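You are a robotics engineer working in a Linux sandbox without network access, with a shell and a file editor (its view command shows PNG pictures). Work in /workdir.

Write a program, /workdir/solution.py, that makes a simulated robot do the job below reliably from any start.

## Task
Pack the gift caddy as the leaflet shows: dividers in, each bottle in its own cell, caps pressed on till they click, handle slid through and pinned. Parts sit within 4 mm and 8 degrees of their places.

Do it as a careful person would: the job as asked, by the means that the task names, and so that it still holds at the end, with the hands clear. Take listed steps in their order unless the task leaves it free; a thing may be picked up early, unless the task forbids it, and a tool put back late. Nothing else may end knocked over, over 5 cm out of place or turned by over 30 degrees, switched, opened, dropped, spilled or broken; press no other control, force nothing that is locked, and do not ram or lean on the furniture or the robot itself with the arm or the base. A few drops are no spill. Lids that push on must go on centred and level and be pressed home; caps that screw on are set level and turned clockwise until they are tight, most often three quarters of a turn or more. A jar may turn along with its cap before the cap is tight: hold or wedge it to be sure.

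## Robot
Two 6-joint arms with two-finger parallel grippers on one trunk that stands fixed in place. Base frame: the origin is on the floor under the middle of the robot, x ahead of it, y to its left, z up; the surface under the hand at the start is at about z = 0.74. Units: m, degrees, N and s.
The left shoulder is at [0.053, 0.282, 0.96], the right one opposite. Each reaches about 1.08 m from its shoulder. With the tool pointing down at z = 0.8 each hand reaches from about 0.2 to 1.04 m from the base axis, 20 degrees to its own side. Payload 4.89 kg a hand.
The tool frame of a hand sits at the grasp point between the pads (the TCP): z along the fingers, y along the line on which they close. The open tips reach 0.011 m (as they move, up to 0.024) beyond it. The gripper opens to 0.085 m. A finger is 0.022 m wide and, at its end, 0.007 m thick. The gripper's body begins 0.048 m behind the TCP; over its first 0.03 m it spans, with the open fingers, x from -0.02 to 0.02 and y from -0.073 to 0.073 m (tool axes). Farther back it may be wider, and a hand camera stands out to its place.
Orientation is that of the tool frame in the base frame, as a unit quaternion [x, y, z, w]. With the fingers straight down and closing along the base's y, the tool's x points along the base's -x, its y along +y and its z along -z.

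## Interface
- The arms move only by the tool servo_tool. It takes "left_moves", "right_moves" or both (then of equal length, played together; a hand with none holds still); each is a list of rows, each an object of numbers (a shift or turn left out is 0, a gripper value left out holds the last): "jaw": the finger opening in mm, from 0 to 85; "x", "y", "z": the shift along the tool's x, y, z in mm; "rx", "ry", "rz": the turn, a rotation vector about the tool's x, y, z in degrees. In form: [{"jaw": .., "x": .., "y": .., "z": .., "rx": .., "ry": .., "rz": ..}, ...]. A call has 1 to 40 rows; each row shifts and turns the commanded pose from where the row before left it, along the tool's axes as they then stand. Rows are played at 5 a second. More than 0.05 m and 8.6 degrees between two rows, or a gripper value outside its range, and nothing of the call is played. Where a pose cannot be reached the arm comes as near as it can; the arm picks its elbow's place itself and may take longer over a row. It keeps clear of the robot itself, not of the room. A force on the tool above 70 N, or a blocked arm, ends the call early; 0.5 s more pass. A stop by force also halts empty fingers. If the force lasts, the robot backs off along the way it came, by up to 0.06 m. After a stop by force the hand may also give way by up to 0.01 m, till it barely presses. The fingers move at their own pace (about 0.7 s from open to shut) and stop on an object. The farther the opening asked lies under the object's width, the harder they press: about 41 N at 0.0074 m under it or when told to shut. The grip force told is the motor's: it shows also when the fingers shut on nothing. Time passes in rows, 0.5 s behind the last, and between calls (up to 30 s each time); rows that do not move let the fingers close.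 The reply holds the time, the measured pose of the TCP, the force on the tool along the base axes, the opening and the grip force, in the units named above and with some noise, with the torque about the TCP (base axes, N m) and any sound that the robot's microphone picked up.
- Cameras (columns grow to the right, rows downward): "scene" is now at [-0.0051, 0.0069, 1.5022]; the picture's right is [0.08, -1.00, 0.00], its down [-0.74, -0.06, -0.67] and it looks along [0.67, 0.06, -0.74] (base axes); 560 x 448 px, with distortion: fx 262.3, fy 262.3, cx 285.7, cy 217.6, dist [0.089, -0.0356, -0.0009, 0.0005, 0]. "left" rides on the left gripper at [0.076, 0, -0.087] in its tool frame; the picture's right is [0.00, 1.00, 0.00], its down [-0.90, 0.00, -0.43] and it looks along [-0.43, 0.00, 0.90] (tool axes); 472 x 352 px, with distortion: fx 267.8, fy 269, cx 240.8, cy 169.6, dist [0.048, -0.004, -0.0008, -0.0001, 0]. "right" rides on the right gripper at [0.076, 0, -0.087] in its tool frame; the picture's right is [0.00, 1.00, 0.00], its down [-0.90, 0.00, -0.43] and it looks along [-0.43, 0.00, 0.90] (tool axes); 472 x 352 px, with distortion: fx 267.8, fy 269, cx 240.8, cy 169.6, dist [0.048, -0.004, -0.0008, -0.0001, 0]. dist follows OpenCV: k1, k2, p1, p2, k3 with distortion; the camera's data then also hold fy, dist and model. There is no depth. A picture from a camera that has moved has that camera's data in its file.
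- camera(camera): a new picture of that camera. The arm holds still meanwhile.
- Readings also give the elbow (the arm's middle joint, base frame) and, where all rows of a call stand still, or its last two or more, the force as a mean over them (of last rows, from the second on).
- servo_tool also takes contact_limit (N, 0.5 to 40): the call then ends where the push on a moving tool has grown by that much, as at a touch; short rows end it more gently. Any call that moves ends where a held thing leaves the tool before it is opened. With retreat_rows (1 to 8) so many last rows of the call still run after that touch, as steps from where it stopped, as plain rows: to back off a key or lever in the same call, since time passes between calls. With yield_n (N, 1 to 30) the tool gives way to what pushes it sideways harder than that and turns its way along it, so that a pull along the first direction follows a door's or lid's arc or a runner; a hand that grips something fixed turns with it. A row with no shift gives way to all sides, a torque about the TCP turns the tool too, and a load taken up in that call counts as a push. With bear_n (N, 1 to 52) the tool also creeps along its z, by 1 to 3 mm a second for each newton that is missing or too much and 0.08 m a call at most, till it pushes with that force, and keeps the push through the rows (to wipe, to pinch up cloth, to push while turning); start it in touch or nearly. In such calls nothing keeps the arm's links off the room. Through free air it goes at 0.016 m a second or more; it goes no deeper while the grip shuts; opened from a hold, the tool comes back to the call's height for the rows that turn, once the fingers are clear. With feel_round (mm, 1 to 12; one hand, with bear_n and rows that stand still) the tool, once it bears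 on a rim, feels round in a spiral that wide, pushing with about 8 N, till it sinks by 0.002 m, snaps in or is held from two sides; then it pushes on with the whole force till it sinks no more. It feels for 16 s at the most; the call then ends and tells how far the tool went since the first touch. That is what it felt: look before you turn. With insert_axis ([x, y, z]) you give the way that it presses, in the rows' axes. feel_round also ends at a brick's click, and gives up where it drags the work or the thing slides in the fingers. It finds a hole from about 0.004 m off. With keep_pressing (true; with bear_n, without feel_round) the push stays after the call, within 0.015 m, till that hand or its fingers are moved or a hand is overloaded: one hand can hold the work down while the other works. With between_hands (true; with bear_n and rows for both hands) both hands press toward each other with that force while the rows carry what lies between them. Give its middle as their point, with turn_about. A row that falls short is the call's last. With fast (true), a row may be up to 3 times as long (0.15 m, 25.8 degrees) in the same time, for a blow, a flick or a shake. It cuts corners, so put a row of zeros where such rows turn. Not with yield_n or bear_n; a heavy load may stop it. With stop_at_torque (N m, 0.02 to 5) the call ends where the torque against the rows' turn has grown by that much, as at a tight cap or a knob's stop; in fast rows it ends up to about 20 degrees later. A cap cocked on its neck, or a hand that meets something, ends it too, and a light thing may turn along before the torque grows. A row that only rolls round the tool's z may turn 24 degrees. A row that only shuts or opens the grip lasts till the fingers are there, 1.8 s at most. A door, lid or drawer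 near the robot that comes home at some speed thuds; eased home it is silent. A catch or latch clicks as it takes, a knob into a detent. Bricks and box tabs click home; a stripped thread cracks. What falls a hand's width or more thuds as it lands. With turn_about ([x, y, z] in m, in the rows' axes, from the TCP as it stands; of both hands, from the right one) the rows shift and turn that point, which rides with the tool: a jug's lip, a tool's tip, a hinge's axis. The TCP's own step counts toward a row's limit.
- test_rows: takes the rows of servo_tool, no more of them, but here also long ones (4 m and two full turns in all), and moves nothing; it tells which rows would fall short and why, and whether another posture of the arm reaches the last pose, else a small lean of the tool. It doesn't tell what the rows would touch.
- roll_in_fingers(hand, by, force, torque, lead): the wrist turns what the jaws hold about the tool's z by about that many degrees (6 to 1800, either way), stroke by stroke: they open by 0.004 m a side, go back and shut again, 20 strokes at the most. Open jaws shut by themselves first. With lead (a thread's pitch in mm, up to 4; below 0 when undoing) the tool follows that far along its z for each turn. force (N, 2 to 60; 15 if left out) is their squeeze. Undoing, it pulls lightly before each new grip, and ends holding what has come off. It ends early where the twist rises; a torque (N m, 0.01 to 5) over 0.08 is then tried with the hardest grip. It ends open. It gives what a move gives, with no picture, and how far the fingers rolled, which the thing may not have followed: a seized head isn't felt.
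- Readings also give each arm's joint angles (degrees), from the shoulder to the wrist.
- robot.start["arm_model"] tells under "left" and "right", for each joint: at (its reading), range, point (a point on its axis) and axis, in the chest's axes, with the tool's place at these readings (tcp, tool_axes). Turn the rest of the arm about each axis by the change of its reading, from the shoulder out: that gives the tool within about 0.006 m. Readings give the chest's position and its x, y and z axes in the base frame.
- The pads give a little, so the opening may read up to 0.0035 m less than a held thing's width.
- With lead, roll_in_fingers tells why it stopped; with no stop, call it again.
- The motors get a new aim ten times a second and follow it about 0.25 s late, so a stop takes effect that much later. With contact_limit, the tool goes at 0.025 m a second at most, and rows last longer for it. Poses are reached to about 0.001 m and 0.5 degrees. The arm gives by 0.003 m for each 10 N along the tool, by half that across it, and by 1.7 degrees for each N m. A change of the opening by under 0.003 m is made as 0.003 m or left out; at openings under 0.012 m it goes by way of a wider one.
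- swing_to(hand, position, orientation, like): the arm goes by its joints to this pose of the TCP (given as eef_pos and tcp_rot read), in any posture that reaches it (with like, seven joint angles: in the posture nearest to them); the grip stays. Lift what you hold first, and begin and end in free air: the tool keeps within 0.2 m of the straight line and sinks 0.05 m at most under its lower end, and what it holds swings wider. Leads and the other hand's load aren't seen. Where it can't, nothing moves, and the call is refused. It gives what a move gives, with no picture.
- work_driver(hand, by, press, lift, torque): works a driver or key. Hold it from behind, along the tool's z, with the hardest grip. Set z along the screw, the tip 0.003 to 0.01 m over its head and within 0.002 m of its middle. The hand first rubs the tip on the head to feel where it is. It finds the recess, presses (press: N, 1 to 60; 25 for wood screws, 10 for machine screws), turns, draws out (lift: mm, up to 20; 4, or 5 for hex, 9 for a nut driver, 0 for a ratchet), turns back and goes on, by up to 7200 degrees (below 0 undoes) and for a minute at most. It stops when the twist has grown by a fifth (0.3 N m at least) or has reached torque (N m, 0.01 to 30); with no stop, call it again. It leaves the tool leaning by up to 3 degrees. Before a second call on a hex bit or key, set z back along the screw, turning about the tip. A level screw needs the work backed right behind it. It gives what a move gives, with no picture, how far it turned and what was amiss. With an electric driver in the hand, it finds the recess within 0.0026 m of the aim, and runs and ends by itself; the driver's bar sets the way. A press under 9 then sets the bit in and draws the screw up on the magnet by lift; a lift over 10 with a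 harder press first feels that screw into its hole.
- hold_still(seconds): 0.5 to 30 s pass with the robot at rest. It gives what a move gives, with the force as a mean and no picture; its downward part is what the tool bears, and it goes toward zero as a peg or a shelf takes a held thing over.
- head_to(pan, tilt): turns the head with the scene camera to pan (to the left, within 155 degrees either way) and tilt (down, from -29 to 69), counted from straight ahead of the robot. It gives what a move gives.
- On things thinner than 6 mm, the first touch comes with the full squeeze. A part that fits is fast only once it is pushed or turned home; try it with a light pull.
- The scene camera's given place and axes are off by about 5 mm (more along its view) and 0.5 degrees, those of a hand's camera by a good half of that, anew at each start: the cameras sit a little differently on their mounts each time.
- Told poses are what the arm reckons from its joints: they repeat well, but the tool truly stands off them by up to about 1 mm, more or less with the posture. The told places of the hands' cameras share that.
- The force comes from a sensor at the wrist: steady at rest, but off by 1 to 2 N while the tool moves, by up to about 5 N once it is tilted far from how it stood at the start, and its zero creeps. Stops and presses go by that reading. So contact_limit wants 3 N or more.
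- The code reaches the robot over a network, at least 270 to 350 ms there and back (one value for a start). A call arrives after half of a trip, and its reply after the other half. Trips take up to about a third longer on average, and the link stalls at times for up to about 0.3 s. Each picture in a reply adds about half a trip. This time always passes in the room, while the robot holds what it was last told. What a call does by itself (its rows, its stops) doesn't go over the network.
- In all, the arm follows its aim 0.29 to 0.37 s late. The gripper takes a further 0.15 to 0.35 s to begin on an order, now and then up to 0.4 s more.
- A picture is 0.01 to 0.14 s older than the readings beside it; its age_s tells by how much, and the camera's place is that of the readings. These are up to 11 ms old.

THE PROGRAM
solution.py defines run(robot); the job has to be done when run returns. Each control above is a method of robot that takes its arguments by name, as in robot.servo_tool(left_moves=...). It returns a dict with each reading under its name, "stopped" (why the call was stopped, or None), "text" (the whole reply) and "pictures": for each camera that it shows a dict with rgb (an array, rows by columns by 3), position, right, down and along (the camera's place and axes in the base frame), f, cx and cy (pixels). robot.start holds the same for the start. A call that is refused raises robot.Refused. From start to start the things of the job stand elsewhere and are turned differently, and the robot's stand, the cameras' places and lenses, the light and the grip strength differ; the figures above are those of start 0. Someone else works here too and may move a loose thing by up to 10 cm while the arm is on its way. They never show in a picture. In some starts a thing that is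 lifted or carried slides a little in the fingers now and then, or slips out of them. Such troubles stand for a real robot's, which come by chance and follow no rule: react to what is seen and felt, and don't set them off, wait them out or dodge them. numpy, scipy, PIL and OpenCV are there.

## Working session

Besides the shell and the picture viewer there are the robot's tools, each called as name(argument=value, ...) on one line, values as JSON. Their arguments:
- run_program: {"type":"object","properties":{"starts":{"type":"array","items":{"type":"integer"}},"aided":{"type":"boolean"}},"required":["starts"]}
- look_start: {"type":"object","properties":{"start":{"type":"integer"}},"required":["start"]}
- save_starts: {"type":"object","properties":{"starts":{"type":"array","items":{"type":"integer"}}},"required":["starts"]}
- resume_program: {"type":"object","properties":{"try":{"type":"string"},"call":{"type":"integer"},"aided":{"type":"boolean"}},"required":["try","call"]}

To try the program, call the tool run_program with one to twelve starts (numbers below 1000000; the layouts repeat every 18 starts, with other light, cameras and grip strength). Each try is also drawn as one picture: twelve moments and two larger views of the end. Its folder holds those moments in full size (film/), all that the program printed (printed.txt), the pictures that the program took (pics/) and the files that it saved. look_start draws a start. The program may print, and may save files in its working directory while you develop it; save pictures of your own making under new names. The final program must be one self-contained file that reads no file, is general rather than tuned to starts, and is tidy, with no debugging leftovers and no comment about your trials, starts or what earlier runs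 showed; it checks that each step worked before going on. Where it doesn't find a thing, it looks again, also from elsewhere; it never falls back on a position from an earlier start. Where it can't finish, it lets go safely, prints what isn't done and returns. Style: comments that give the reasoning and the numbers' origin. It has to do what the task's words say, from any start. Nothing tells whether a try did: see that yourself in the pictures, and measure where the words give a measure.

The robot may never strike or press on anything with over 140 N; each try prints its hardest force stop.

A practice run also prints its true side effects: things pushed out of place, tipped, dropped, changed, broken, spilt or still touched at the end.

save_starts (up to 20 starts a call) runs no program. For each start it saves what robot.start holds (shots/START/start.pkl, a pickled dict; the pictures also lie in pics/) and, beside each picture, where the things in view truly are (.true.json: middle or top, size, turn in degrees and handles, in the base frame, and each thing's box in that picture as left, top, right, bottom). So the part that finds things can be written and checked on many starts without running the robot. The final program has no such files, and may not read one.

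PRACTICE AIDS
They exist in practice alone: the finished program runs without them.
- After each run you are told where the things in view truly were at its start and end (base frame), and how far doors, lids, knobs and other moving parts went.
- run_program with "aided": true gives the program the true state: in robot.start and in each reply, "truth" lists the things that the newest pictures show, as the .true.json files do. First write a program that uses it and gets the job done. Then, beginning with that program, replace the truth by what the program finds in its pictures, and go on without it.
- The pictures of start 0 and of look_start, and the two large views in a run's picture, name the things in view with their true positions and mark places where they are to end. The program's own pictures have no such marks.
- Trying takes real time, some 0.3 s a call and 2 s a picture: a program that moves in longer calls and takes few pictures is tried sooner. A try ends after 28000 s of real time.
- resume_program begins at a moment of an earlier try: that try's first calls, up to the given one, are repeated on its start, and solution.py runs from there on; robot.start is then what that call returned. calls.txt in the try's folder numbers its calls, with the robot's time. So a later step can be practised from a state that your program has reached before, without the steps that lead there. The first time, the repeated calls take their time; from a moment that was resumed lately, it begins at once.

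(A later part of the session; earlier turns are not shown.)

```bash
cd /workdir && cat src/25_shapes.py src/30_camera.py
```

```text
# ---------------------------------------------------------------------------
# Shapes.  The sizes were measured on close-up pictures of the parts.
# ---------------------------------------------------------------------------

class Shape:
    """A body made of convex solids, each given by its corners."""

    def __init__(self, *solids, spacing=2.0, opacity=1.0):
        self.solids = [np.array(corners, float) for corners in solids]
        self.hulls = [ConvexHull(corners) for corners in self.solids]
        self.planes = [np.unique(hull.equations.round(6), axis=0) for hull in self.hulls]
        self.corners = np.concatenate(self.solids + [np.zeros((0, 3))])
        self.spacing, self.opacity = spacing, opacity

    def distance(self, points, skip=None):
        """How far points lie outside the body (a little too short near its corners)."""
        return np.min([(points @ planes[:, :3].T + planes[:, 3]).max(1)
                       for k, planes in enumerate(self.planes) if k != skip]
                      + [np.full(len(points), np.inf)], axis=0)

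    def hides(self, eye, points, margin):
        """Which points lie behind the body, grown by `margin`, as seen from `eye`."""
        hidden = np.zeros(len(points), bool)
        for planes in self.planes:
            height = planes[:, :3] @ eye + planes[:, 3] - margin
            slope = (points - eye) @ planes[:, :3].T
            crossing = -height / np.where(slope == 0.0, 1e-9, slope)
            enters = np.where(slope < 0.0, crossing, 0.0).max(1)
            leaves = np.where(slope >= 0.0, crossing, 1.0).min(1)
            hidden |= np.maximum(enters, 0.0) < np.minimum(leaves, 1.0)
        return hidden

    def bounds(self):
        """The corners of the box round it, the lowest first and the highest last."""
        return np.array(box(*zip(self.corners.min(0), self.corners.max(0))))

    def edges(self):
        """Points along the edges: place, direction and the two faces' normals."""
        found = []
        for k, hull in enumerate(self.hulls):
            rows = []
            for face, (corners, neighbours) in enumerate(zip(hull.simplices, hull.neighbors)):
                for corner, other in enumerate(neighbours):
                    first, second = hull.equations[[face, other], :3]
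                    if other > face and first @ second < 1.0 - 1e-6:
                        a, b = hull.points[np.delete(corners, corner)]
                        count = math.ceil(np.linalg.norm(b - a) / self.spacing)
                        rows += [(a + (b - a) * (i + 0.5) / count, unit(b - a), first, second)
                                 for i in range(count)]
            rows = np.array(rows)
            # Where two solids join there is no edge to be seen.
            found.append(rows[self.distance(rows[:, 0], skip=k) > 0.2])
        return np.concatenate(found)

    def skin(self):
        """Points some 6 mm apart on the body, for measuring clearance."""
        points = np.r_[self.corners, self.edges[:, 0]]
        low, high = points.min(0), points.max(0)
        grid = np.stack(np.meshgrid(*[np.linspace(a, b, int((b - a) / 8.0) + 2)
                                      for a, b in zip(low, high)]), -1).reshape(-1, 3)
        points = np.r_[points, grid[np.abs(self.distance(grid) + 2.0) < 2.1]]
        return points[np.unique(np.round(points / 6.0), axis=0, return_index=True)[1]]


def apart(first, second):
    """The gap between two bodies, each a (shape, pose)."""
    return first[0].distance(place(inverse(first[1]) @ second[1], second[0].skin)).min()


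def box(xs, ys, zs):
    return list(itertools.product(xs, ys, zs))


def slab(outline, axis, span):
    """A flat outline, drawn out along `axis` (0, 1 or 2) over `span`."""
    return [np.insert(np.array(corner, float), axis, end) for corner in outline for end in span]


def lathe(*profile, sides=48):
    """A round solid about z through these (radius, z) pairs."""
    angles = np.linspace(0.0, 2.0 * np.pi, sides, endpoint=False)
    return [(r * np.cos(a), r * np.sin(a), z) for r, z in profile for a in angles]


def mirrored(outline):
    return [(side * u, v) for u, v in outline for side in (-1, 1)]


# The caddy stands on its origin, with the gables along x and the label on -y.
FLOOR, RIM, GABLE_IN, GABLE_OUT, GABLE_TOP, HOLE = 8.0, 58.0, 68.0, 78.0, 170.0, 152.0
CADDY = Shape(
    box((-68, 68), (-44.5, 44.5), (0, FLOOR)),
    *[box((-68, 68), (side * 44.5, side * 50.5), (0, RIM)) for side in (-1, 1)],
    *[slab(outline, 0, (end * GABLE_IN, end * GABLE_OUT)) for end in (-1, 1) for outline in (
        mirrored([(50.5, 0), (50.5, 66), (20, 143.4)]),
        itertools.product((8.6, 20), (143.4, 160.6)),
        itertools.product((-8.6, -20), (143.4, 160.6)),
        mirrored([(20, 160.6), (20, 162), (17.5, 167), (12, GABLE_TOP)]))],
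    spacing=3.0)

# Dividers stand on their origin and run along x.
DIVIDER_HEIGHT = 50.0
LONG_DIVIDER = Shape(
    box((-67, 67), (-2, 2), (0, 25)),
    *[box(xs, (-2, 2), (25, DIVIDER_HEIGHT)) for xs in ((-67, -25.5), (-20.5, 20.5), (25.5, 67))],
    spacing=1.5)
SHORT_DIVIDER = Shape(
    box((-44, 44), (-2, 2), (25, DIVIDER_HEIGHT)),
    *[box(xs, (-2, 2), (0, 25)) for xs in ((-44, -2.5), (2.5, 44))],
    spacing=1.5)

# The rack lies along x; its dividers stand 35 mm apart, the long one on +y.
RACK = Shape(box((-100, 100), (-58, 58), (0, 20)), spacing=4.0)

BOTTLE_HEIGHT = 124.0
# The foot is clear glass and hardly shows; the rims of the label and the foil do.
BOTTLE = Shape(lathe((17, 0), (19.6, 11), (19.6, 76), (9, 100)), lathe((20, 11), (20, 72.5)),
               lathe((8.8, 100), (8.8, 119)), lathe((9.1, 119), (9.1, 122.5), (7.7, BOTTLE_HEIGHT)),
               opacity=0.6)
CAP_HEIGHT = 20.0
CAP = Shape(lathe((12.5, 0), (12.5, CAP_HEIGHT)), spacing=1.5)

# The handle's origin is its middle; its tip points along +x.
HANDLE = Shape(box((-100, -77), (-16, 16), (-8, 8)),
               box((-77, 92.5), (-8, 8), (-8, 8)) + box((100,), (-5, 5), (-5, 5)))
PIN_HOLE = 84.5

# The pin's origin is its middle; its tip points along +x.
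PIN = Shape(*[place(turn(y=90.0), lathe(*profile, sides=32)) for profile in (
    ((9, -26), (9, -11)), ((5, -11), (5, 4)), ((3, 4), (3, 22), (1.2, 26)))], spacing=1.0)


def reach_of_tips(jaw):
    """How far the fingertips reach past the TCP: 11 mm open, on 57 mm long links."""
    return 11.0 + math.sqrt(57.0 ** 2 - (jaw / 2 - 5.0) ** 2) - math.sqrt(57.0 ** 2 - 37.5 ** 2)


def pad(jaw, side):
    tip = reach_of_tips(jaw)
    corner = [(7.5 + 3.5 * math.cos(a), tip - 3.5 + 3.5 * math.sin(a)) for a in np.linspace(0, np.pi / 2, 4)]
    return slab(mirrored(corner + [(11, tip - 37.5)]), 1, (side * jaw / 2, side * (jaw / 2 + 7.0)))


@functools.lru_cache(maxsize=None)
def finger_shape(jaw):
    """The moving parts of a hand at this opening, in its tool frame."""
    half, tip = jaw / 2.0, reach_of_tips(jaw)
    knuckle = 63.0 + min(jaw, 60.0) / 6.0
    solids = []
    for side in (-1, 1):
        link = [(half, tip - 38), (half + 15, tip - 38), (half + 33, tip - 46),
                (knuckle, -62), (knuckle, -80), (8, -85)]
        solids += [pad(jaw, side),
                   box((-8, 8), (side * (half + 7), side * (half + 13.5)), (tip - 38, tip - 6)),
                   [(x, side * y, z) for y, z in link for x in np.array([-1, 1]) * (14 if z > -40 else 19.5)]]
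    return Shape(*solids, spacing=6.0)


@functools.lru_cache(maxsize=None)
def hand_shape(jaw):
    """A whole hand: fingers, palm, wrist, camera, its bracket and the box opposite."""
    return Shape(*finger_shape(jaw).solids,
                 slab(mirrored([(12, -48), (42, -82), (38, -105)]), 0, (-19.5, 19.5)),
                 lathe((38, -100), (38, -195), sides=12),
                 lathe((58, -195), (58, -300), sides=12),
                 slab([(62, -94), (82, -84), (100, -102), (78, -120)], 1, (-16, 16)),
                 slab([(36, -112), (36, -130), (72, -104), (72, -116)], 1, (-8, 8)),
                 box((-57, -28), (-18, 18), (-125, -83)), spacing=6.0)


# ---------------------------------------------------------------------------
# Pictures
# ---------------------------------------------------------------------------

TABLE_COLOUR = np.array([120.0, 142.0, 160.0])  # the table's blue under neutral light
GAMMA = 2.2


def ramp(values, zero, one):
    return np.clip((values - zero) / (one - zero), 0.0, 1.0)


def sample(image, pixels):
    """Values of an image at these pixels, which may have any leading shape."""
    flat = pixels.reshape(-1, 2).astype(np.float32)
    padded = np.resize(flat, (-(-len(flat) // 1024), 1024, 2))
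    values = cv2.remap(image, padded, None, cv2.INTER_LINEAR, borderMode=cv2.BORDER_REPLICATE)
    return values.reshape(-1, *image.shape[2:])[:len(flat)].reshape(pixels.shape[:-1] + image.shape[2:])


def told_pose(picture):
    pose = shift(*np.multiply(picture["position"], 1000.0))
    axes = np.transpose([picture["right"], picture["down"], picture["along"]])
    pose[:3, :3] = Rotation.from_matrix(axes).as_matrix()
    return pose


class View:
    """One picture, taken from `pose`.  `hands` lists the (shape, pose) of the hands."""

    def __init__(self, picture, pose, gains=(1.0, 1.0, 1.0), hands=()):
        self.rgb = picture["rgb"]
        self.colour = (self.rgb * np.array(gains)).astype(np.float32)
        self.light = (self.colour / 255.0) ** GAMMA
        self.pose = pose
        self.hands = list(hands)
        self.matrix = np.array([[picture["f"], 0.0, picture["cx"]],
                                [0.0, picture.get("fy", picture["f"]), picture["cy"]],
                                [0.0, 0.0, 1.0]])
        self.dist = np.array(picture.get("dist", np.zeros(5)), float)

    @property
    def eye(self):
        return self.pose[:3, 3]

    def project(self, points):
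        """Pixels of base-frame points; those behind the camera go far outside."""
        local = (np.asarray(points, float) - self.eye) @ self.pose[:3, :3]
        depth = np.maximum(local[..., 2], 1.0)
        x, y = local[..., 0] / depth, local[..., 1] / depth
        k1, k2, p1, p2, k3 = self.dist
        r2 = np.minimum(x * x + y * y, 2.0)
        gain = 1.0 + r2 * (k1 + r2 * (k2 + r2 * k3))
        u = x * gain + 2 * p1 * x * y + p2 * (r2 + 2 * x * x)
        v = y * gain + 2 * p2 * x * y + p1 * (r2 + 2 * y * y)
        pixels = np.stack([u, v], -1) * self.matrix[[0, 1], [0, 1]] + self.matrix[:2, 2]
        return np.where(local[..., 2:] > 1.0, np.clip(pixels, -2e3, 2e3), -2e3)

    def covers(self, pixels, border=3.0):
        size = np.array(self.rgb.shape[1::-1]) - 1.0
        return ((pixels > border) & (pixels < size - border)).all(-1)

    def sees(self, points, others=()):
        """Which points are in the picture and not behind a hand or one of `others`."""
        seen = self.covers(self.project(points))
        for shape, pose in self.hands + list(others):
            back = inverse(pose)
            seen[seen] = ~shape.hides(place(back, self.eye), place(back, points[seen]), 1.0)
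        return seen

    def table(self):
        """For each pixel, from 0 to 1, how much it looks like the table, lit or shaded."""
        logs = np.log((cv2.GaussianBlur(self.colour, (0, 0), 0.7) + 2.0) / TABLE_COLOUR)
        red, green, blue = np.moveaxis(logs, -1, 0)
        # The bare table stays within -0.1 and +0.15 of its mean blueness; white
        # paper lies at -0.29 and the vinegar's blue label beyond +0.8.
        return (ramp(blue - red, -0.21, -0.13) * ramp(blue - red, 0.55, 0.35)
                * ramp(np.abs(green - (red + blue) / 2), 0.14, 0.08)
                * ramp(green, -1.15, -0.85)).astype(np.float32)

    def clear(self):
        """1 for each pixel that no hand covers, else 0."""
        mask = np.ones(self.rgb.shape[:2], np.float32)
        for shape, pose in self.hands:
            for corners in shape.solids:
                pixels = self.project(place(pose, corners))
                pixels = pixels[np.abs(pixels).max(1) < 2e3]
                if len(pixels) > 2 and self.covers(pixels, -60.0).any():
                    cv2.fillConvexPoly(mask, cv2.convexHull(np.rint(pixels).astype(np.int32)), 0.0)
        return cv2.erode(mask, np.ones((5, 5)))


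def white_balance(views):
    """Gains for red, green and blue that give the table its known colour."""
    spots = np.array(box(range(550, 900, 10), range(-300, 500, 10), (TABLE,)))
    colours = []
    for view in views:
        pixels = view.project(spots)
        colours.append(sample(view.rgb, pixels[view.covers(pixels)]))
    colours = np.concatenate(colours).astype(float)
    colours = colours[colours.sum(1) > 200.0]
    # The table is the bluest thing that covers much of this patch.
    blueness = colours[:, 2] / (colours[:, 0] + 1.0)
    return TABLE_COLOUR / np.median(colours[blueness > 0.85 * np.percentile(blueness, 75)], axis=0)


class Outline:
    """The edges of a shape that a view should show, and the picture across them."""

    STEP = 0.25  # pixels between the samples across an edge

    def __init__(self, shape, pose, view, others, reach, moves):
        points, along, first, second = np.moveaxis(shape.edges, 1, 0)
        eye = place(inverse(pose), view.eye)
        sight = unit(eye - points)
        facing = np.array([(first * sight).sum(1), (second * sight).sum(1)])
        rim = (facing.min(0) <= 0.0) & (facing.max(0) > 0.0)
        crease = (facing.min(0) > 0.1) & ((first * second).sum(1) < 0.6)
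        keep = np.flatnonzero(rim | crease)
        keep = keep[~shape.hides(eye, points[keep] + 0.5 * sight[keep], -0.05)]
        keep = keep[view.sees(place(pose, points[keep]), others)]
        self.view, self.points, self.rim = view, points[keep], rim[keep]
        self.pixels = view.project(place(pose, self.points))
        tangent = unit(view.project(place(pose, self.points + 0.1 * along[keep])) - self.pixels)
        outward = view.project(place(pose, self.points + 0.1 * (first + second)[keep])) - self.pixels
        self.normal = tangent[:, ::-1] * (1.0, -1.0)
        self.normal *= np.where((self.normal * outward).sum(1) < 0.0, -1.0, 1.0)[:, None]
        # Pixels that each edge point goes outward with each of the small `moves`.
        self.slopes = np.transpose([self.moved(pose @ move) for move in moves])
        if len(keep):
            self._read(tangent, reach, shape.opacity)

    def moved(self, pose):
        return ((self.view.project(place(pose, self.points)) - self.pixels) * self.normal).sum(1)

    def _read(self, tangent, reach, opacity):
        self.offsets = np.arange(-reach, reach + self.STEP / 2, self.STEP)
        across = self.pixels[:, None] + self.offsets[:, None] * self.normal[:, None]
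        # The lens blurs light, not pixel values: in light an edge is steepest
        # at its true place, however soft the picture is.
        light = np.mean([sample(self.view.light, across + side * tangent[:, None])
                         for side in (-0.8, 0.0, 0.8)], axis=0)
        change = ndimage.gaussian_filter1d(light, 0.7 / self.STEP, axis=1, order=1, mode="nearest")
        self.contrast = np.linalg.norm(change, axis=2) / self.STEP
        levels = 255.0 * self.contrast / (GAMMA * (light.mean(2) + 0.003) ** (1.0 - 1.0 / GAMMA))
        # No part has the table's colour, so it can only lie outside a rim, or behind glass.
        inside = opacity * sample(self.view.table, across - 2.0 * self.normal[:, None])
        outside = opacity * sample(self.view.table, across + 2.0 * self.normal[:, None])
        fits = (1.0 - inside) * np.where(self.rim[:, None], 0.7 + 0.3 * outside, 0.7 * (1.0 - outside))
        middle = self.contrast[:, 1:-1]
        peak = np.pad((middle > self.contrast[:, :-2]) & (middle >= self.contrast[:, 2:]), ((0, 0), (1, 1)))
        # Grain and wood figure change by up to 3 levels a pixel, edges by 8 and more.
        self.strength = peak * fits * ramp(levels, 2.0, 12.0)

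    def nearest(self, expected, within):
        """Where the picture's best edge near `expected` lies, and how sure it is."""
        score = self.strength * np.exp(-0.5 * ((self.offsets - expected[:, None]) / within) ** 2)
        rows, best = np.arange(len(score)), np.clip(score.argmax(1), 1, len(self.offsets) - 2)
        a, b, c = (self.contrast[rows, best + k] for k in (-1, 0, 1))
        vertex = np.clip(0.5 * (a - c) / np.minimum(a - 2.0 * b + c, -1e-6), -0.5, 0.5)
        return self.offsets[best] + vertex * self.STEP, self.strength[rows, best]


class Fit:
    """A shape laid onto its edges in one or more views.

    `slack` tells how far it may be shifted along and turned about each of its own
    axes, or those of `frame` (0: not at all).  `share` is the part of the expected
    edges that were found, `count` their number, `spread` the doubt that remains.
    """

    def __init__(self, shape, pose, views, slack, others=(), frame=None):
        frame = np.eye(4) if frame is None else inverse(pose) @ frame
        back = inverse(frame)
        self.pose, self.share, self.count = pose, 0.0, 0
        self.slack = np.array(slack, float)
        self.spread = self.slack.copy()
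        moves = [frame @ nudge(step) @ back for step in 0.001 * np.diag(self.slack)]
        for searching in (True, False, False):
            outlines = [Outline(shape, self.pose, view, others, 40.0 if searching else 5.0, moves)
                        for view in views]
            self.outlines = [outline for outline in outlines if len(outline.points)]
            if sum(len(outline.points) for outline in self.outlines) < 12:
                self.share, self.count = 0.0, 0
                return
            for outline in self.outlines:
                outline.slopes *= 1000.0
            slopes = np.concatenate([outline.slopes for outline in self.outlines])
            gone = back @ inverse(pose) @ self.pose @ frame
            step = self._search(slopes) if searching else self._refine(slopes, gone)
            self.pose = self.pose @ frame @ nudge(step * self.slack) @ back

    def _search(self, slopes):
        """Try poses all over the slack, then ever closer round the best one."""
        strength = np.concatenate([outline.strength for outline in self.outlines])
        some = np.linspace(0, len(slopes) - 1, min(len(slopes), 400)).astype(int)
        slopes, strength = slopes[some], strength[some]
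        free = np.count_nonzero(self.slack)
        trials = np.random.default_rng(0).uniform(-1.0, 1.0, (2500, 6)) * (self.slack > 0)
        best, span, middle = np.zeros(6), 1.0, strength.shape[1] // 2
        for _ in range(4):
            pitch = span * np.sqrt((slopes ** 2).sum(1).mean()) / len(trials) ** (1.0 / free)
            width = max(0.7, pitch) / Outline.STEP
            soft = ndimage.gaussian_filter1d(strength, width, axis=1, mode="constant") * width * 2.5
            steps = np.clip(np.r_[[best], best + span * trials], -1.0, 1.0)
            columns = np.clip(np.rint(steps @ slopes.T / Outline.STEP).astype(int) + middle, 0, 2 * middle)
            best = steps[np.minimum(soft, 1.0)[np.arange(len(some)), columns].sum(1).argmax()]
            span *= 0.45
        return best

    def _refine(self, slopes, gone):
        """Least squares on the nearest edges; stray ones lose their weight."""
        # Glare makes a thing look up to 0.4 pixels thicker or thinner all round.
        # Each view gets an unknown for that, or it would be read as distance.
        slopes = np.c_[slopes, block_diag(*[0.4 * outline.rim[:, None] for outline in self.outlines])]
        step, prior = np.zeros((2, slopes.shape[1]))
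        prior[:6] = np.r_[gone[:3, 3], rotvec(gone)] / np.maximum(self.slack, 1e-9) * (self.slack > 0)
        ends = np.cumsum([len(outline.points) for outline in self.outlines])
        for within in (1.5, 1.0, 0.7, 0.7):
            found, sure = np.concatenate([outline.nearest(expected, within) for outline, expected
                                          in zip(self.outlines, np.split(slopes @ step, ends))], axis=1)
            miss = found - slopes @ step
            weight = sure * np.maximum(1.0 - (miss / (2.0 * within)) ** 2, 0.0) ** 2
            # What the picture leaves open stays near the first guess.
            normal = slopes.T @ (weight[:, None] * slopes) + np.eye(len(step))
            step = np.linalg.solve(normal, slopes.T @ (weight * found) - prior)
        self.hits = (np.abs(found - slopes @ step) < 1.0) & (sure > 0.1)
        self.share, self.count = self.hits.mean(), int(self.hits.sum())
        self.spread = np.sqrt(np.diag(np.linalg.inv(normal)))[:6] * self.slack
        return step[:6]


def find_mount(pictures, told):
    """Where a hand camera truly sits in its tool frame, from pictures with the jaws open.

    The told place is some millimetres off.  The fingers are the one thing that
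    stands still in these pictures, so their mean shows them on a smooth ground.
    """
    edges = []
    for side in (-1, 1):
        for a, b in (((-10.75, 42.55, -23), (-10.75, 42.55, 5)),    # the rubber's far edge
                     ((-7, 42.55, 11), (6.5, 42.55, 11)),           # its tip
                     ((11, 44.3, -25), (11, 44.3, 5)),              # between rubber and grey plate
                     ((11, 49.3, -25), (11, 49.3, -4)),             # the plate's back
                     ((11, 44.8, -26.2), (11, 48.6, -26.2))):       # and its root
            a, b = np.multiply((a, b), (1, side, 1))
            edges += [(point, unit(b - a), (0.6, 0, -0.8), (-0.6, 0, 0.8))
                      for point in np.linspace(a, b, int(np.linalg.norm(b - a)) + 2)]
    marks = Shape()
    marks.edges = np.array(edges)
    view = View(dict(pictures[0], rgb=np.mean([picture["rgb"] for picture in pictures], axis=0)), told)
    view.table = np.zeros(view.rgb.shape[:2], np.float32)
    fit = Fit(marks, np.eye(4), [view], (11, 11, 14, 1.5, 1.5, 1.5))
    if fit.share < 0.8:
        raise Failed("a hand camera does not see its own fingers")
    return inverse(fit.pose) @ told
```

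```bash
cd /workdir && cat src/40_survey.py src/50_hands.py src/55_parts.py
```

```text
# ---------------------------------------------------------------------------
# Finding the things on the table
# ---------------------------------------------------------------------------

class Survey:
    """What stands on the table, carved out of several views.

    A spot is empty if the bare table is seen through it from somewhere.  What no
    view carves away is solid, or was not seen.
    """

    CELL = 3.0
    CORNER = np.array([330.0, -540.0])  # the mapped patch covers what the hands can reach
    SIZE = (280, 430)
    LEVELS = (3.0, 9.0, 45.0, 110.0, 160.0)

    def __init__(self, views):
        self.views = views
        self.spots = self.CORNER + self.CELL * np.moveaxis(np.indices(self.SIZE), 0, -1)
        self.solid = {}
        for level in self.LEVELS:
            points = np.dstack([self.spots, np.full(self.SIZE, TABLE + level)])
            empty = np.zeros(self.SIZE, np.float32)
            for view in views:
                pixels = view.project(points)
                # Eroded, so that a blue glint on a bottle does not bore through it.
                bare = cv2.erode(view.table * view.clear, np.ones((2, 2)))
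                empty += sample(bare, pixels + 0.5) * view.covers(pixels)
            self.solid[level] = ramp(empty, min(1.6, 0.4 * len(views)), 0.3).astype(np.float32)

    def best_views(self, pose, others):
        """The five nearest views in which nothing hides this place."""
        views = [view for view in self.views if view.sees(pose[None, :3, 3], others)[0]]
        return sorted(views, key=lambda view: np.linalg.norm(view.eye - pose[:3, 3]))[:5]

    @classmethod
    def cells(cls, points):
        return np.rint((points[..., :2] - cls.CORNER) / cls.CELL).astype(np.int32)

    @classmethod
    def footprint(cls, shape, pose, margin=0.0):
        """The cells under a shape, and within `margin` of them."""
        outline = cv2.convexHull(cls.cells(place(pose, shape.corners))[:, ::-1].copy())
        mask = cv2.fillConvexPoly(np.zeros(cls.SIZE, np.uint8), outline, 1)
        return cv2.dilate(mask, np.ones((3, 3)), iterations=round(margin / cls.CELL)) > 0

    def top(self, taken):
        """The cells that are table top: seen bare, or under or just behind a known thing."""
        bare = self.solid[self.LEVELS[0]] < 0.5
        for shape, pose in taken:
            bare |= self.footprint(shape, pose, 9.0)
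        return ndimage.binary_fill_holes(ndimage.binary_opening(bare, iterations=3))

    def candidates(self, shape, rest, yaws, count, taken=()):
        """The likeliest poses of a shape lying as `rest`: solid inside, empty round it."""
        corners = place(rest, shape.corners)
        half = int(np.hypot(*corners[:, :2].T).max() / self.CELL) + 6
        patch = self.CELL * (np.moveaxis(np.indices((2 * half + 1,) * 2), 0, -1) - half)
        masks = []
        for level in self.LEVELS:
            points = np.dstack([patch, np.full(patch.shape[:2], level)]).reshape(-1, 3)
            distance = shape.distance(place(inverse(rest), points)).reshape(patch.shape[:2])
            inside = ndimage.binary_fill_holes(distance < 0.0)
            if inside.any():
                masks.append((level, inside, ~inside & (distance > 3.0) & (distance < 12.0)))
        best, best_yaw = np.full(self.SIZE, -1.0), np.zeros(self.SIZE)
        for yaw in yaws:
            spin = cv2.getRotationMatrix2D((half, half), yaw, 1.0)
            score = 0.0
            for level, inside, ring in masks:
                kernel = (inside / inside.sum() - ring / ring.sum()).astype(np.float32)
                score += cv2.filter2D(self.solid[level], -1, cv2.warpAffine(kernel, spin, kernel.shape))
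            best_yaw[score / len(masks) > best] = yaw
            best = np.maximum(best, score / len(masks))
        for other, pose in taken:
            best[self.footprint(other, pose, 3.0)] = -1.0
        peaks = np.argwhere((best == ndimage.maximum_filter(best, 7)) & (best > 0.25))
        peaks = sorted(map(tuple, peaks), key=lambda cell: -best[cell])[:count]
        return [(best[cell], on_table(*self.spots[cell], best_yaw[cell]) @ rest) for cell in peaks]

    def backdrop(self, taken):
        """Points on the large things at the back of the table: leaflet, carton, board."""
        solid = (self.solid[self.LEVELS[0]] > 0.5) & (self.spots[..., 0] > 750.0)
        for shape, pose in taken:
            solid[self.footprint(shape, pose, 12.0)] = False
        # What stays unseen behind a bottle is narrower than 70 mm.
        disc = cv2.getStructuringElement(cv2.MORPH_ELLIPSE, (23, 23))
        points, below = [np.zeros((0, 3))], 0.0
        for level, top in zip(self.LEVELS[1:], self.LEVELS[2:] + (310.0,)):
            solid &= self.solid[level] > 0.5
            solid = cv2.morphologyEx(solid.astype(np.uint8), cv2.MORPH_OPEN, disc) > 0
            rim = self.spots[solid & ~ndimage.binary_erosion(solid, border_value=1)][::3]
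            points += [np.c_[rim, np.full(len(rim), TABLE + z)] for z in np.arange(below, top, 12.0)]
            below = top
        return np.concatenate(points)


# ---------------------------------------------------------------------------
# The hands
# ---------------------------------------------------------------------------

class Arm:
    """One arm with its hand and camera."""

    STRIDE = 60.0  # mm a row through free air

    def __init__(self, robot, name):
        self.robot, self.name = robot, name
        self.side = 1.0 if name == "left" else -1.0
        self.kinematics = Kinematics(robot.start, name)
        self.load = None  # the part in the fingers
        self.grip = None  # how it was taken
        self.clicked = False
        self.told_mount = self.mount = self.gains = None
        self.read(robot.start)

    def read(self, reply):
        self.pose = shift(*np.multiply(reply[self.name + "_eef_pos"], 1000.0))
        self.pose[:3, :3] = Rotation.from_quat(reply[self.name + "_tcp_rot"]).as_matrix()
        self.joints = np.array(reply[self.name + "_joint angles"])[self.kinematics.used]
        self.width = reply[self.name + "_grip_width"] * 1000.0
        self.force = np.array(reply[self.name + "_wrist_force"])
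        self.clicked |= any(sound in str(reply.get("heard")) for sound in ("snap", "click"))

    @property
    def hold(self):
        """The load's pose in the tool frame."""
        return self.load.local

    def play(self, poses, jaw=None, **options):
        """Run through these poses; tells why the call was stopped, or None.

        The rows count from the measured pose, so errors do not add up.
        """
        rows = rows_through(self.pose, poses)
        if jaw is not None:
            rows[0]["jaw"] = float(np.clip(jaw, 0.0, 85.0))
        for first in range(0, len(rows), 40):
            reply = self.robot.servo_tool(**{self.name + "_moves": rows[first:first + 40]}, **options)
            self.read(reply)
            note("   stop", self.name, reply["stopped"][:75], self.force) if reply["stopped"] else 0  #dev
            if self.load and self.width < 0.5 * self.grip.width:
                part, self.load = self.load, None
                part.put(None, None)
                raise Failed(f"the {part.name} slipped out of the fingers")
            if reply["stopped"]:
                return reply["stopped"]
            if "out of reach" in reply["text"] and gap(self.pose, poses[:first + 40][-1])[0] > 5.0:
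                raise Failed(f"the {self.name} arm fell short")
        return None

    def move(self, *goals, jaw=None):
        """Go straight from goal to goal, where nothing should be in the way."""
        legs = [line(a, b, 40.0) for a, b in zip((self.pose,) + goals, goals)]
        self.follow(legs, jaw)

    def follow(self, legs, jaw=None):
        # A row at rest after each leg keeps the arm from cutting the corner.
        stopped = self.play([pose for leg in legs for pose in leg + leg[-1:]], jaw, fast=True)
        if stopped:
            raise Failed(f"the {self.name} hand was stopped: {stopped}")

    def feel(self, goals, limit, step=5.0):
        """Go slowly through these goals; tells whether the push grew by `limit` on the way."""
        legs = [line(a, b, step) for a, b in zip([self.pose] + goals, goals)]
        return bool(self.play([pose for leg in legs for pose in leg], contact_limit=limit))

    def set_jaw(self, jaw):
        self.play([self.pose], jaw)

    def snap(self):
        return self.robot.camera(camera=self.name)["pictures"][self.name]

    def calibrate(self, shots):
        """Learn the camera's mount and colours from (tool pose, picture) pairs, jaws open."""
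        pictures = [picture for _, picture in shots]
        self.told_mount = mean_pose([inverse(pose) @ told_pose(picture) for pose, picture in shots])
        self.mount = find_mount(pictures, self.told_mount)
        self.gains = white_balance([View(picture, told_pose(picture)) for picture in pictures])

    def view(self, picture):
        # The picture tells the tool's attitude with more digits than the readings.
        tool = told_pose(picture) @ inverse(self.told_mount)
        return tool, View(picture, tool @ self.mount, self.gains, [(finger_shape(self.jaw), tool)])

    def look(self):
        self.pose, view = self.view(self.snap())
        return view

    @property
    def jaw(self):
        return min(max(round(self.width), 0), 85)


# ---------------------------------------------------------------------------
# The parts, how they are held and where the leaflet puts them
# ---------------------------------------------------------------------------

class Grip:
    """A way to hold a part that is `width` across, with `point` lying `bite` behind the fingertips."""

    def __init__(self, point, width, bite, yaw=0.0, lean=0.0):
        self.width = width
        self.pose = shift(*point) @ pointing_down(yaw, lean) @ shift(z=bite - reach_of_tips(width))


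@dataclasses.dataclass(eq=False)
class Kind:
    shape: Shape
    twins: list        # turns that leave it looking the same
    rest: np.ndarray   # how it lies on the table
    grips: list = ()   # those with which it can be packed, the best first
    spare: list = ()   # grips for only moving it about
    way: list = ()     # its offsets from the seat on the way in; the last is just short of touching
    play: float = 8.0  # how much wider the jaws open to let go
    push: float = 8.0  # N at which a push on the way in is given up
    watched: bool = False  # its own hand's camera sees it end-on, so the other must help


HALF_TURNS = [np.eye(4), turn(z=180.0)]
ALL_ROUND = [turn(z=yaw) for yaw in range(0, 360, 15)]
LEANS = (0, 8, -8, 16, -16, 25, -25, 35, -35)

# The caddy is carried by the top of a gable.
CADDY_KIND = Kind(CADDY, [np.eye(4)], np.eye(4), play=16.0, spare=[
    Grip((end * 73.0, 0, GABLE_TOP), 10, 24, yaw, lean)
    for lean in (0, 15, -15, 30) for end in (-1, 1) for yaw in (-90, 90)])
RACK_KIND = Kind(RACK, HALF_TURNS, np.eye(4))

# The hand is wider than the room between the gables.  These grips come from a search
# for the most clearance in the shapes above: the long divider is held near one end, so
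# that the camera passes over the gable, and the short ones with the hand leaning out
# over the wall, where the gables are narrow.  The long divider has only 1 mm to spare
# between the gables; turned by 20 degrees, it has 8 while it passes their tops.
LONG_KIND = Kind(LONG_DIVIDER, HALF_TURNS, shift(y=25, z=2) @ turn(x=90),
                 [Grip((43, 0, DIVIDER_HEIGHT), 4, 11, 180, 14)], play=6.0, watched=True,
                 way=[shift(z=172) @ turn(z=20), shift(z=148) @ turn(z=20), shift(z=145), shift(z=58)])
SHORT_KIND = Kind(SHORT_DIVIDER, HALF_TURNS, shift(y=25, z=2) @ turn(x=90),
                  [Grip((-23, 0, DIVIDER_HEIGHT), 4, 9, 180, 43)], play=6.0, watched=True,
                  way=[shift(z=80), shift(z=57)])
BOTTLE_KIND = Kind(BOTTLE, ALL_ROUND, np.eye(4), [Grip((0, 0, 114), 18, 11, 0, lean) for lean in LEANS],
                   way=[shift(z=110), shift(z=57)])
CAP_KIND = Kind(CAP, ALL_ROUND, np.eye(4), [Grip((0, 0, 14), 25, 6, 0, lean) for lean in LEANS],
                play=6.0, way=[shift(z=45), shift(z=24)])
# Leaning back a little, the camera sees along the handle to the caddy.
HANDLE_KIND = Kind(HANDLE, [np.eye(4), turn(x=180.0)], shift(z=8),
                   [Grip((-91, 0, 0), 32, 3, 0, lean) for lean in (-15, -25, -5)],
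                   [Grip((x, 0, 0), 16, 5, yaw) for x in (-10, -50, 30) for yaw in (0, 180)],
                   way=[shift(x=-200), shift(x=-183)], push=5.0, watched=True)
# Leaning 45 degrees, the hand takes the pin lying and sets it upright.
PIN_KIND = Kind(PIN, [turn(x=roll) for roll in range(0, 360, 15)], shift(z=9),
                [Grip((-19, 0, 0), 18, 1, 180, 45)], [Grip((-19, 0, 0), 18, 6, yaw) for yaw in (0, 180)],
                way=[shift(z=50), shift(z=27)], watched=True)


@dataclasses.dataclass(eq=False)
class Part:
    name: str
    kind: Kind
    base: "Part" = None       # the part that takes it
    seat: np.ndarray = None   # its place in that part's frame
    holder: object = None     # the hand or the part that carries it now; None is the table
    local: np.ndarray = None  # its pose in the holder's frame; None while it is not found
    done: bool = False

    @property
    def pose(self):
        if self.holder is None or self.local is None:
            return self.local
        return None if self.holder.pose is None else self.holder.pose @ self.local

    @pose.setter
    def pose(self, pose):
        self.local = pose if self.holder is None or pose is None else inverse(self.holder.pose) @ pose

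    def put(self, holder, pose):
        self.holder = holder
        self.pose = pose

    def rides_on(self, other):
        return self is other or isinstance(self.holder, Part) and self.holder.rides_on(other)

    @property
    def body(self):
        return self.kind.shape, self.pose

    def way_in(self, seat):
        """Its poses on the way in, the seat last."""
        way = [offset @ seat for offset in self.kind.way] + [seat]
        if self.kind is BOTTLE_KIND:
            # The end cells leave 2 mm to the gables, so their bottles come in 7 mm from them.
            way[:1] = shift(x=-0.15 * seat[0, 3]) @ way[0], shift(z=-5.0) @ way[0]
        return [self.base.pose @ pose for pose in way]


# The bottles' cells as the leaflet shows them, back row first, with the colour of each
# label as the cameras see it under neutral light.
CELLS = {"blue": (-46.0, 23.2), "green": (0.0, 23.2), "white": (46.0, 23.2),
         "purple": (-46.0, -23.2), "red": (0.0, -23.2), "yellow": (46.0, -23.2)}
LABELS = {"blue": (20, 85, 165), "green": (45, 120, 65), "white": (170, 170, 170),
          "purple": (70, 50, 110), "red": (170, 35, 30), "yellow": (170, 145, 20)}


def surface_colours(pose, points, normals, views, others):
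    """The colours at these points of a thing, wherever a view faces them."""
    points, normals = place(pose, points), normals @ pose[:3, :3].T
    colours = [np.zeros((0, 3))]
    for view in views:
        facing = points[(unit(view.eye - points) * normals).sum(1) > 0.3]
        facing = facing[view.sees(facing, others)]
        if len(facing):
            colours.append(sample(view.colour, view.project(facing)))
    return np.concatenate(colours)


def label_votes(pose, views, others):
    """For each of LABELS, the share of a bottle's label that has this hue."""
    points = np.array(lathe(*[(20, z) for z in range(18, 66, 6)], sides=36))
    colours = surface_colours(pose, points, unit(points * (1, 1, 0)), views, others) + 5.0
    known = np.r_[list(LABELS.values()), [TABLE_COLOUR]] + 5.0
    nearest = (unit(colours) @ unit(known).T).argmax(1)
    return np.bincount(nearest, minlength=len(known))[:-1] / (len(colours) + 20.0)


def label_in_front(pose, views, others):
    """Whether the caddy's red label is on the -y side of this pose (None: not seen)."""
    votes = []
    for side in (-1.0, 1.0):
        points = np.array(box(range(-42, 43, 4), (side * 50.5,), range(15, 47, 4)))
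        colours = surface_colours(pose, points, np.tile((0, side, 0), (len(points), 1)), views, others)
        if len(colours) > 40:
            # Green over red is about 0.45 on the label and 0.72 on the wood.
            votes.append((np.median(colours[:, 1] / (colours[:, 0] + 1.0)) - 0.6) * side)
    return sum(votes) > 0.0 if abs(sum(votes)) > 0.06 else None
```

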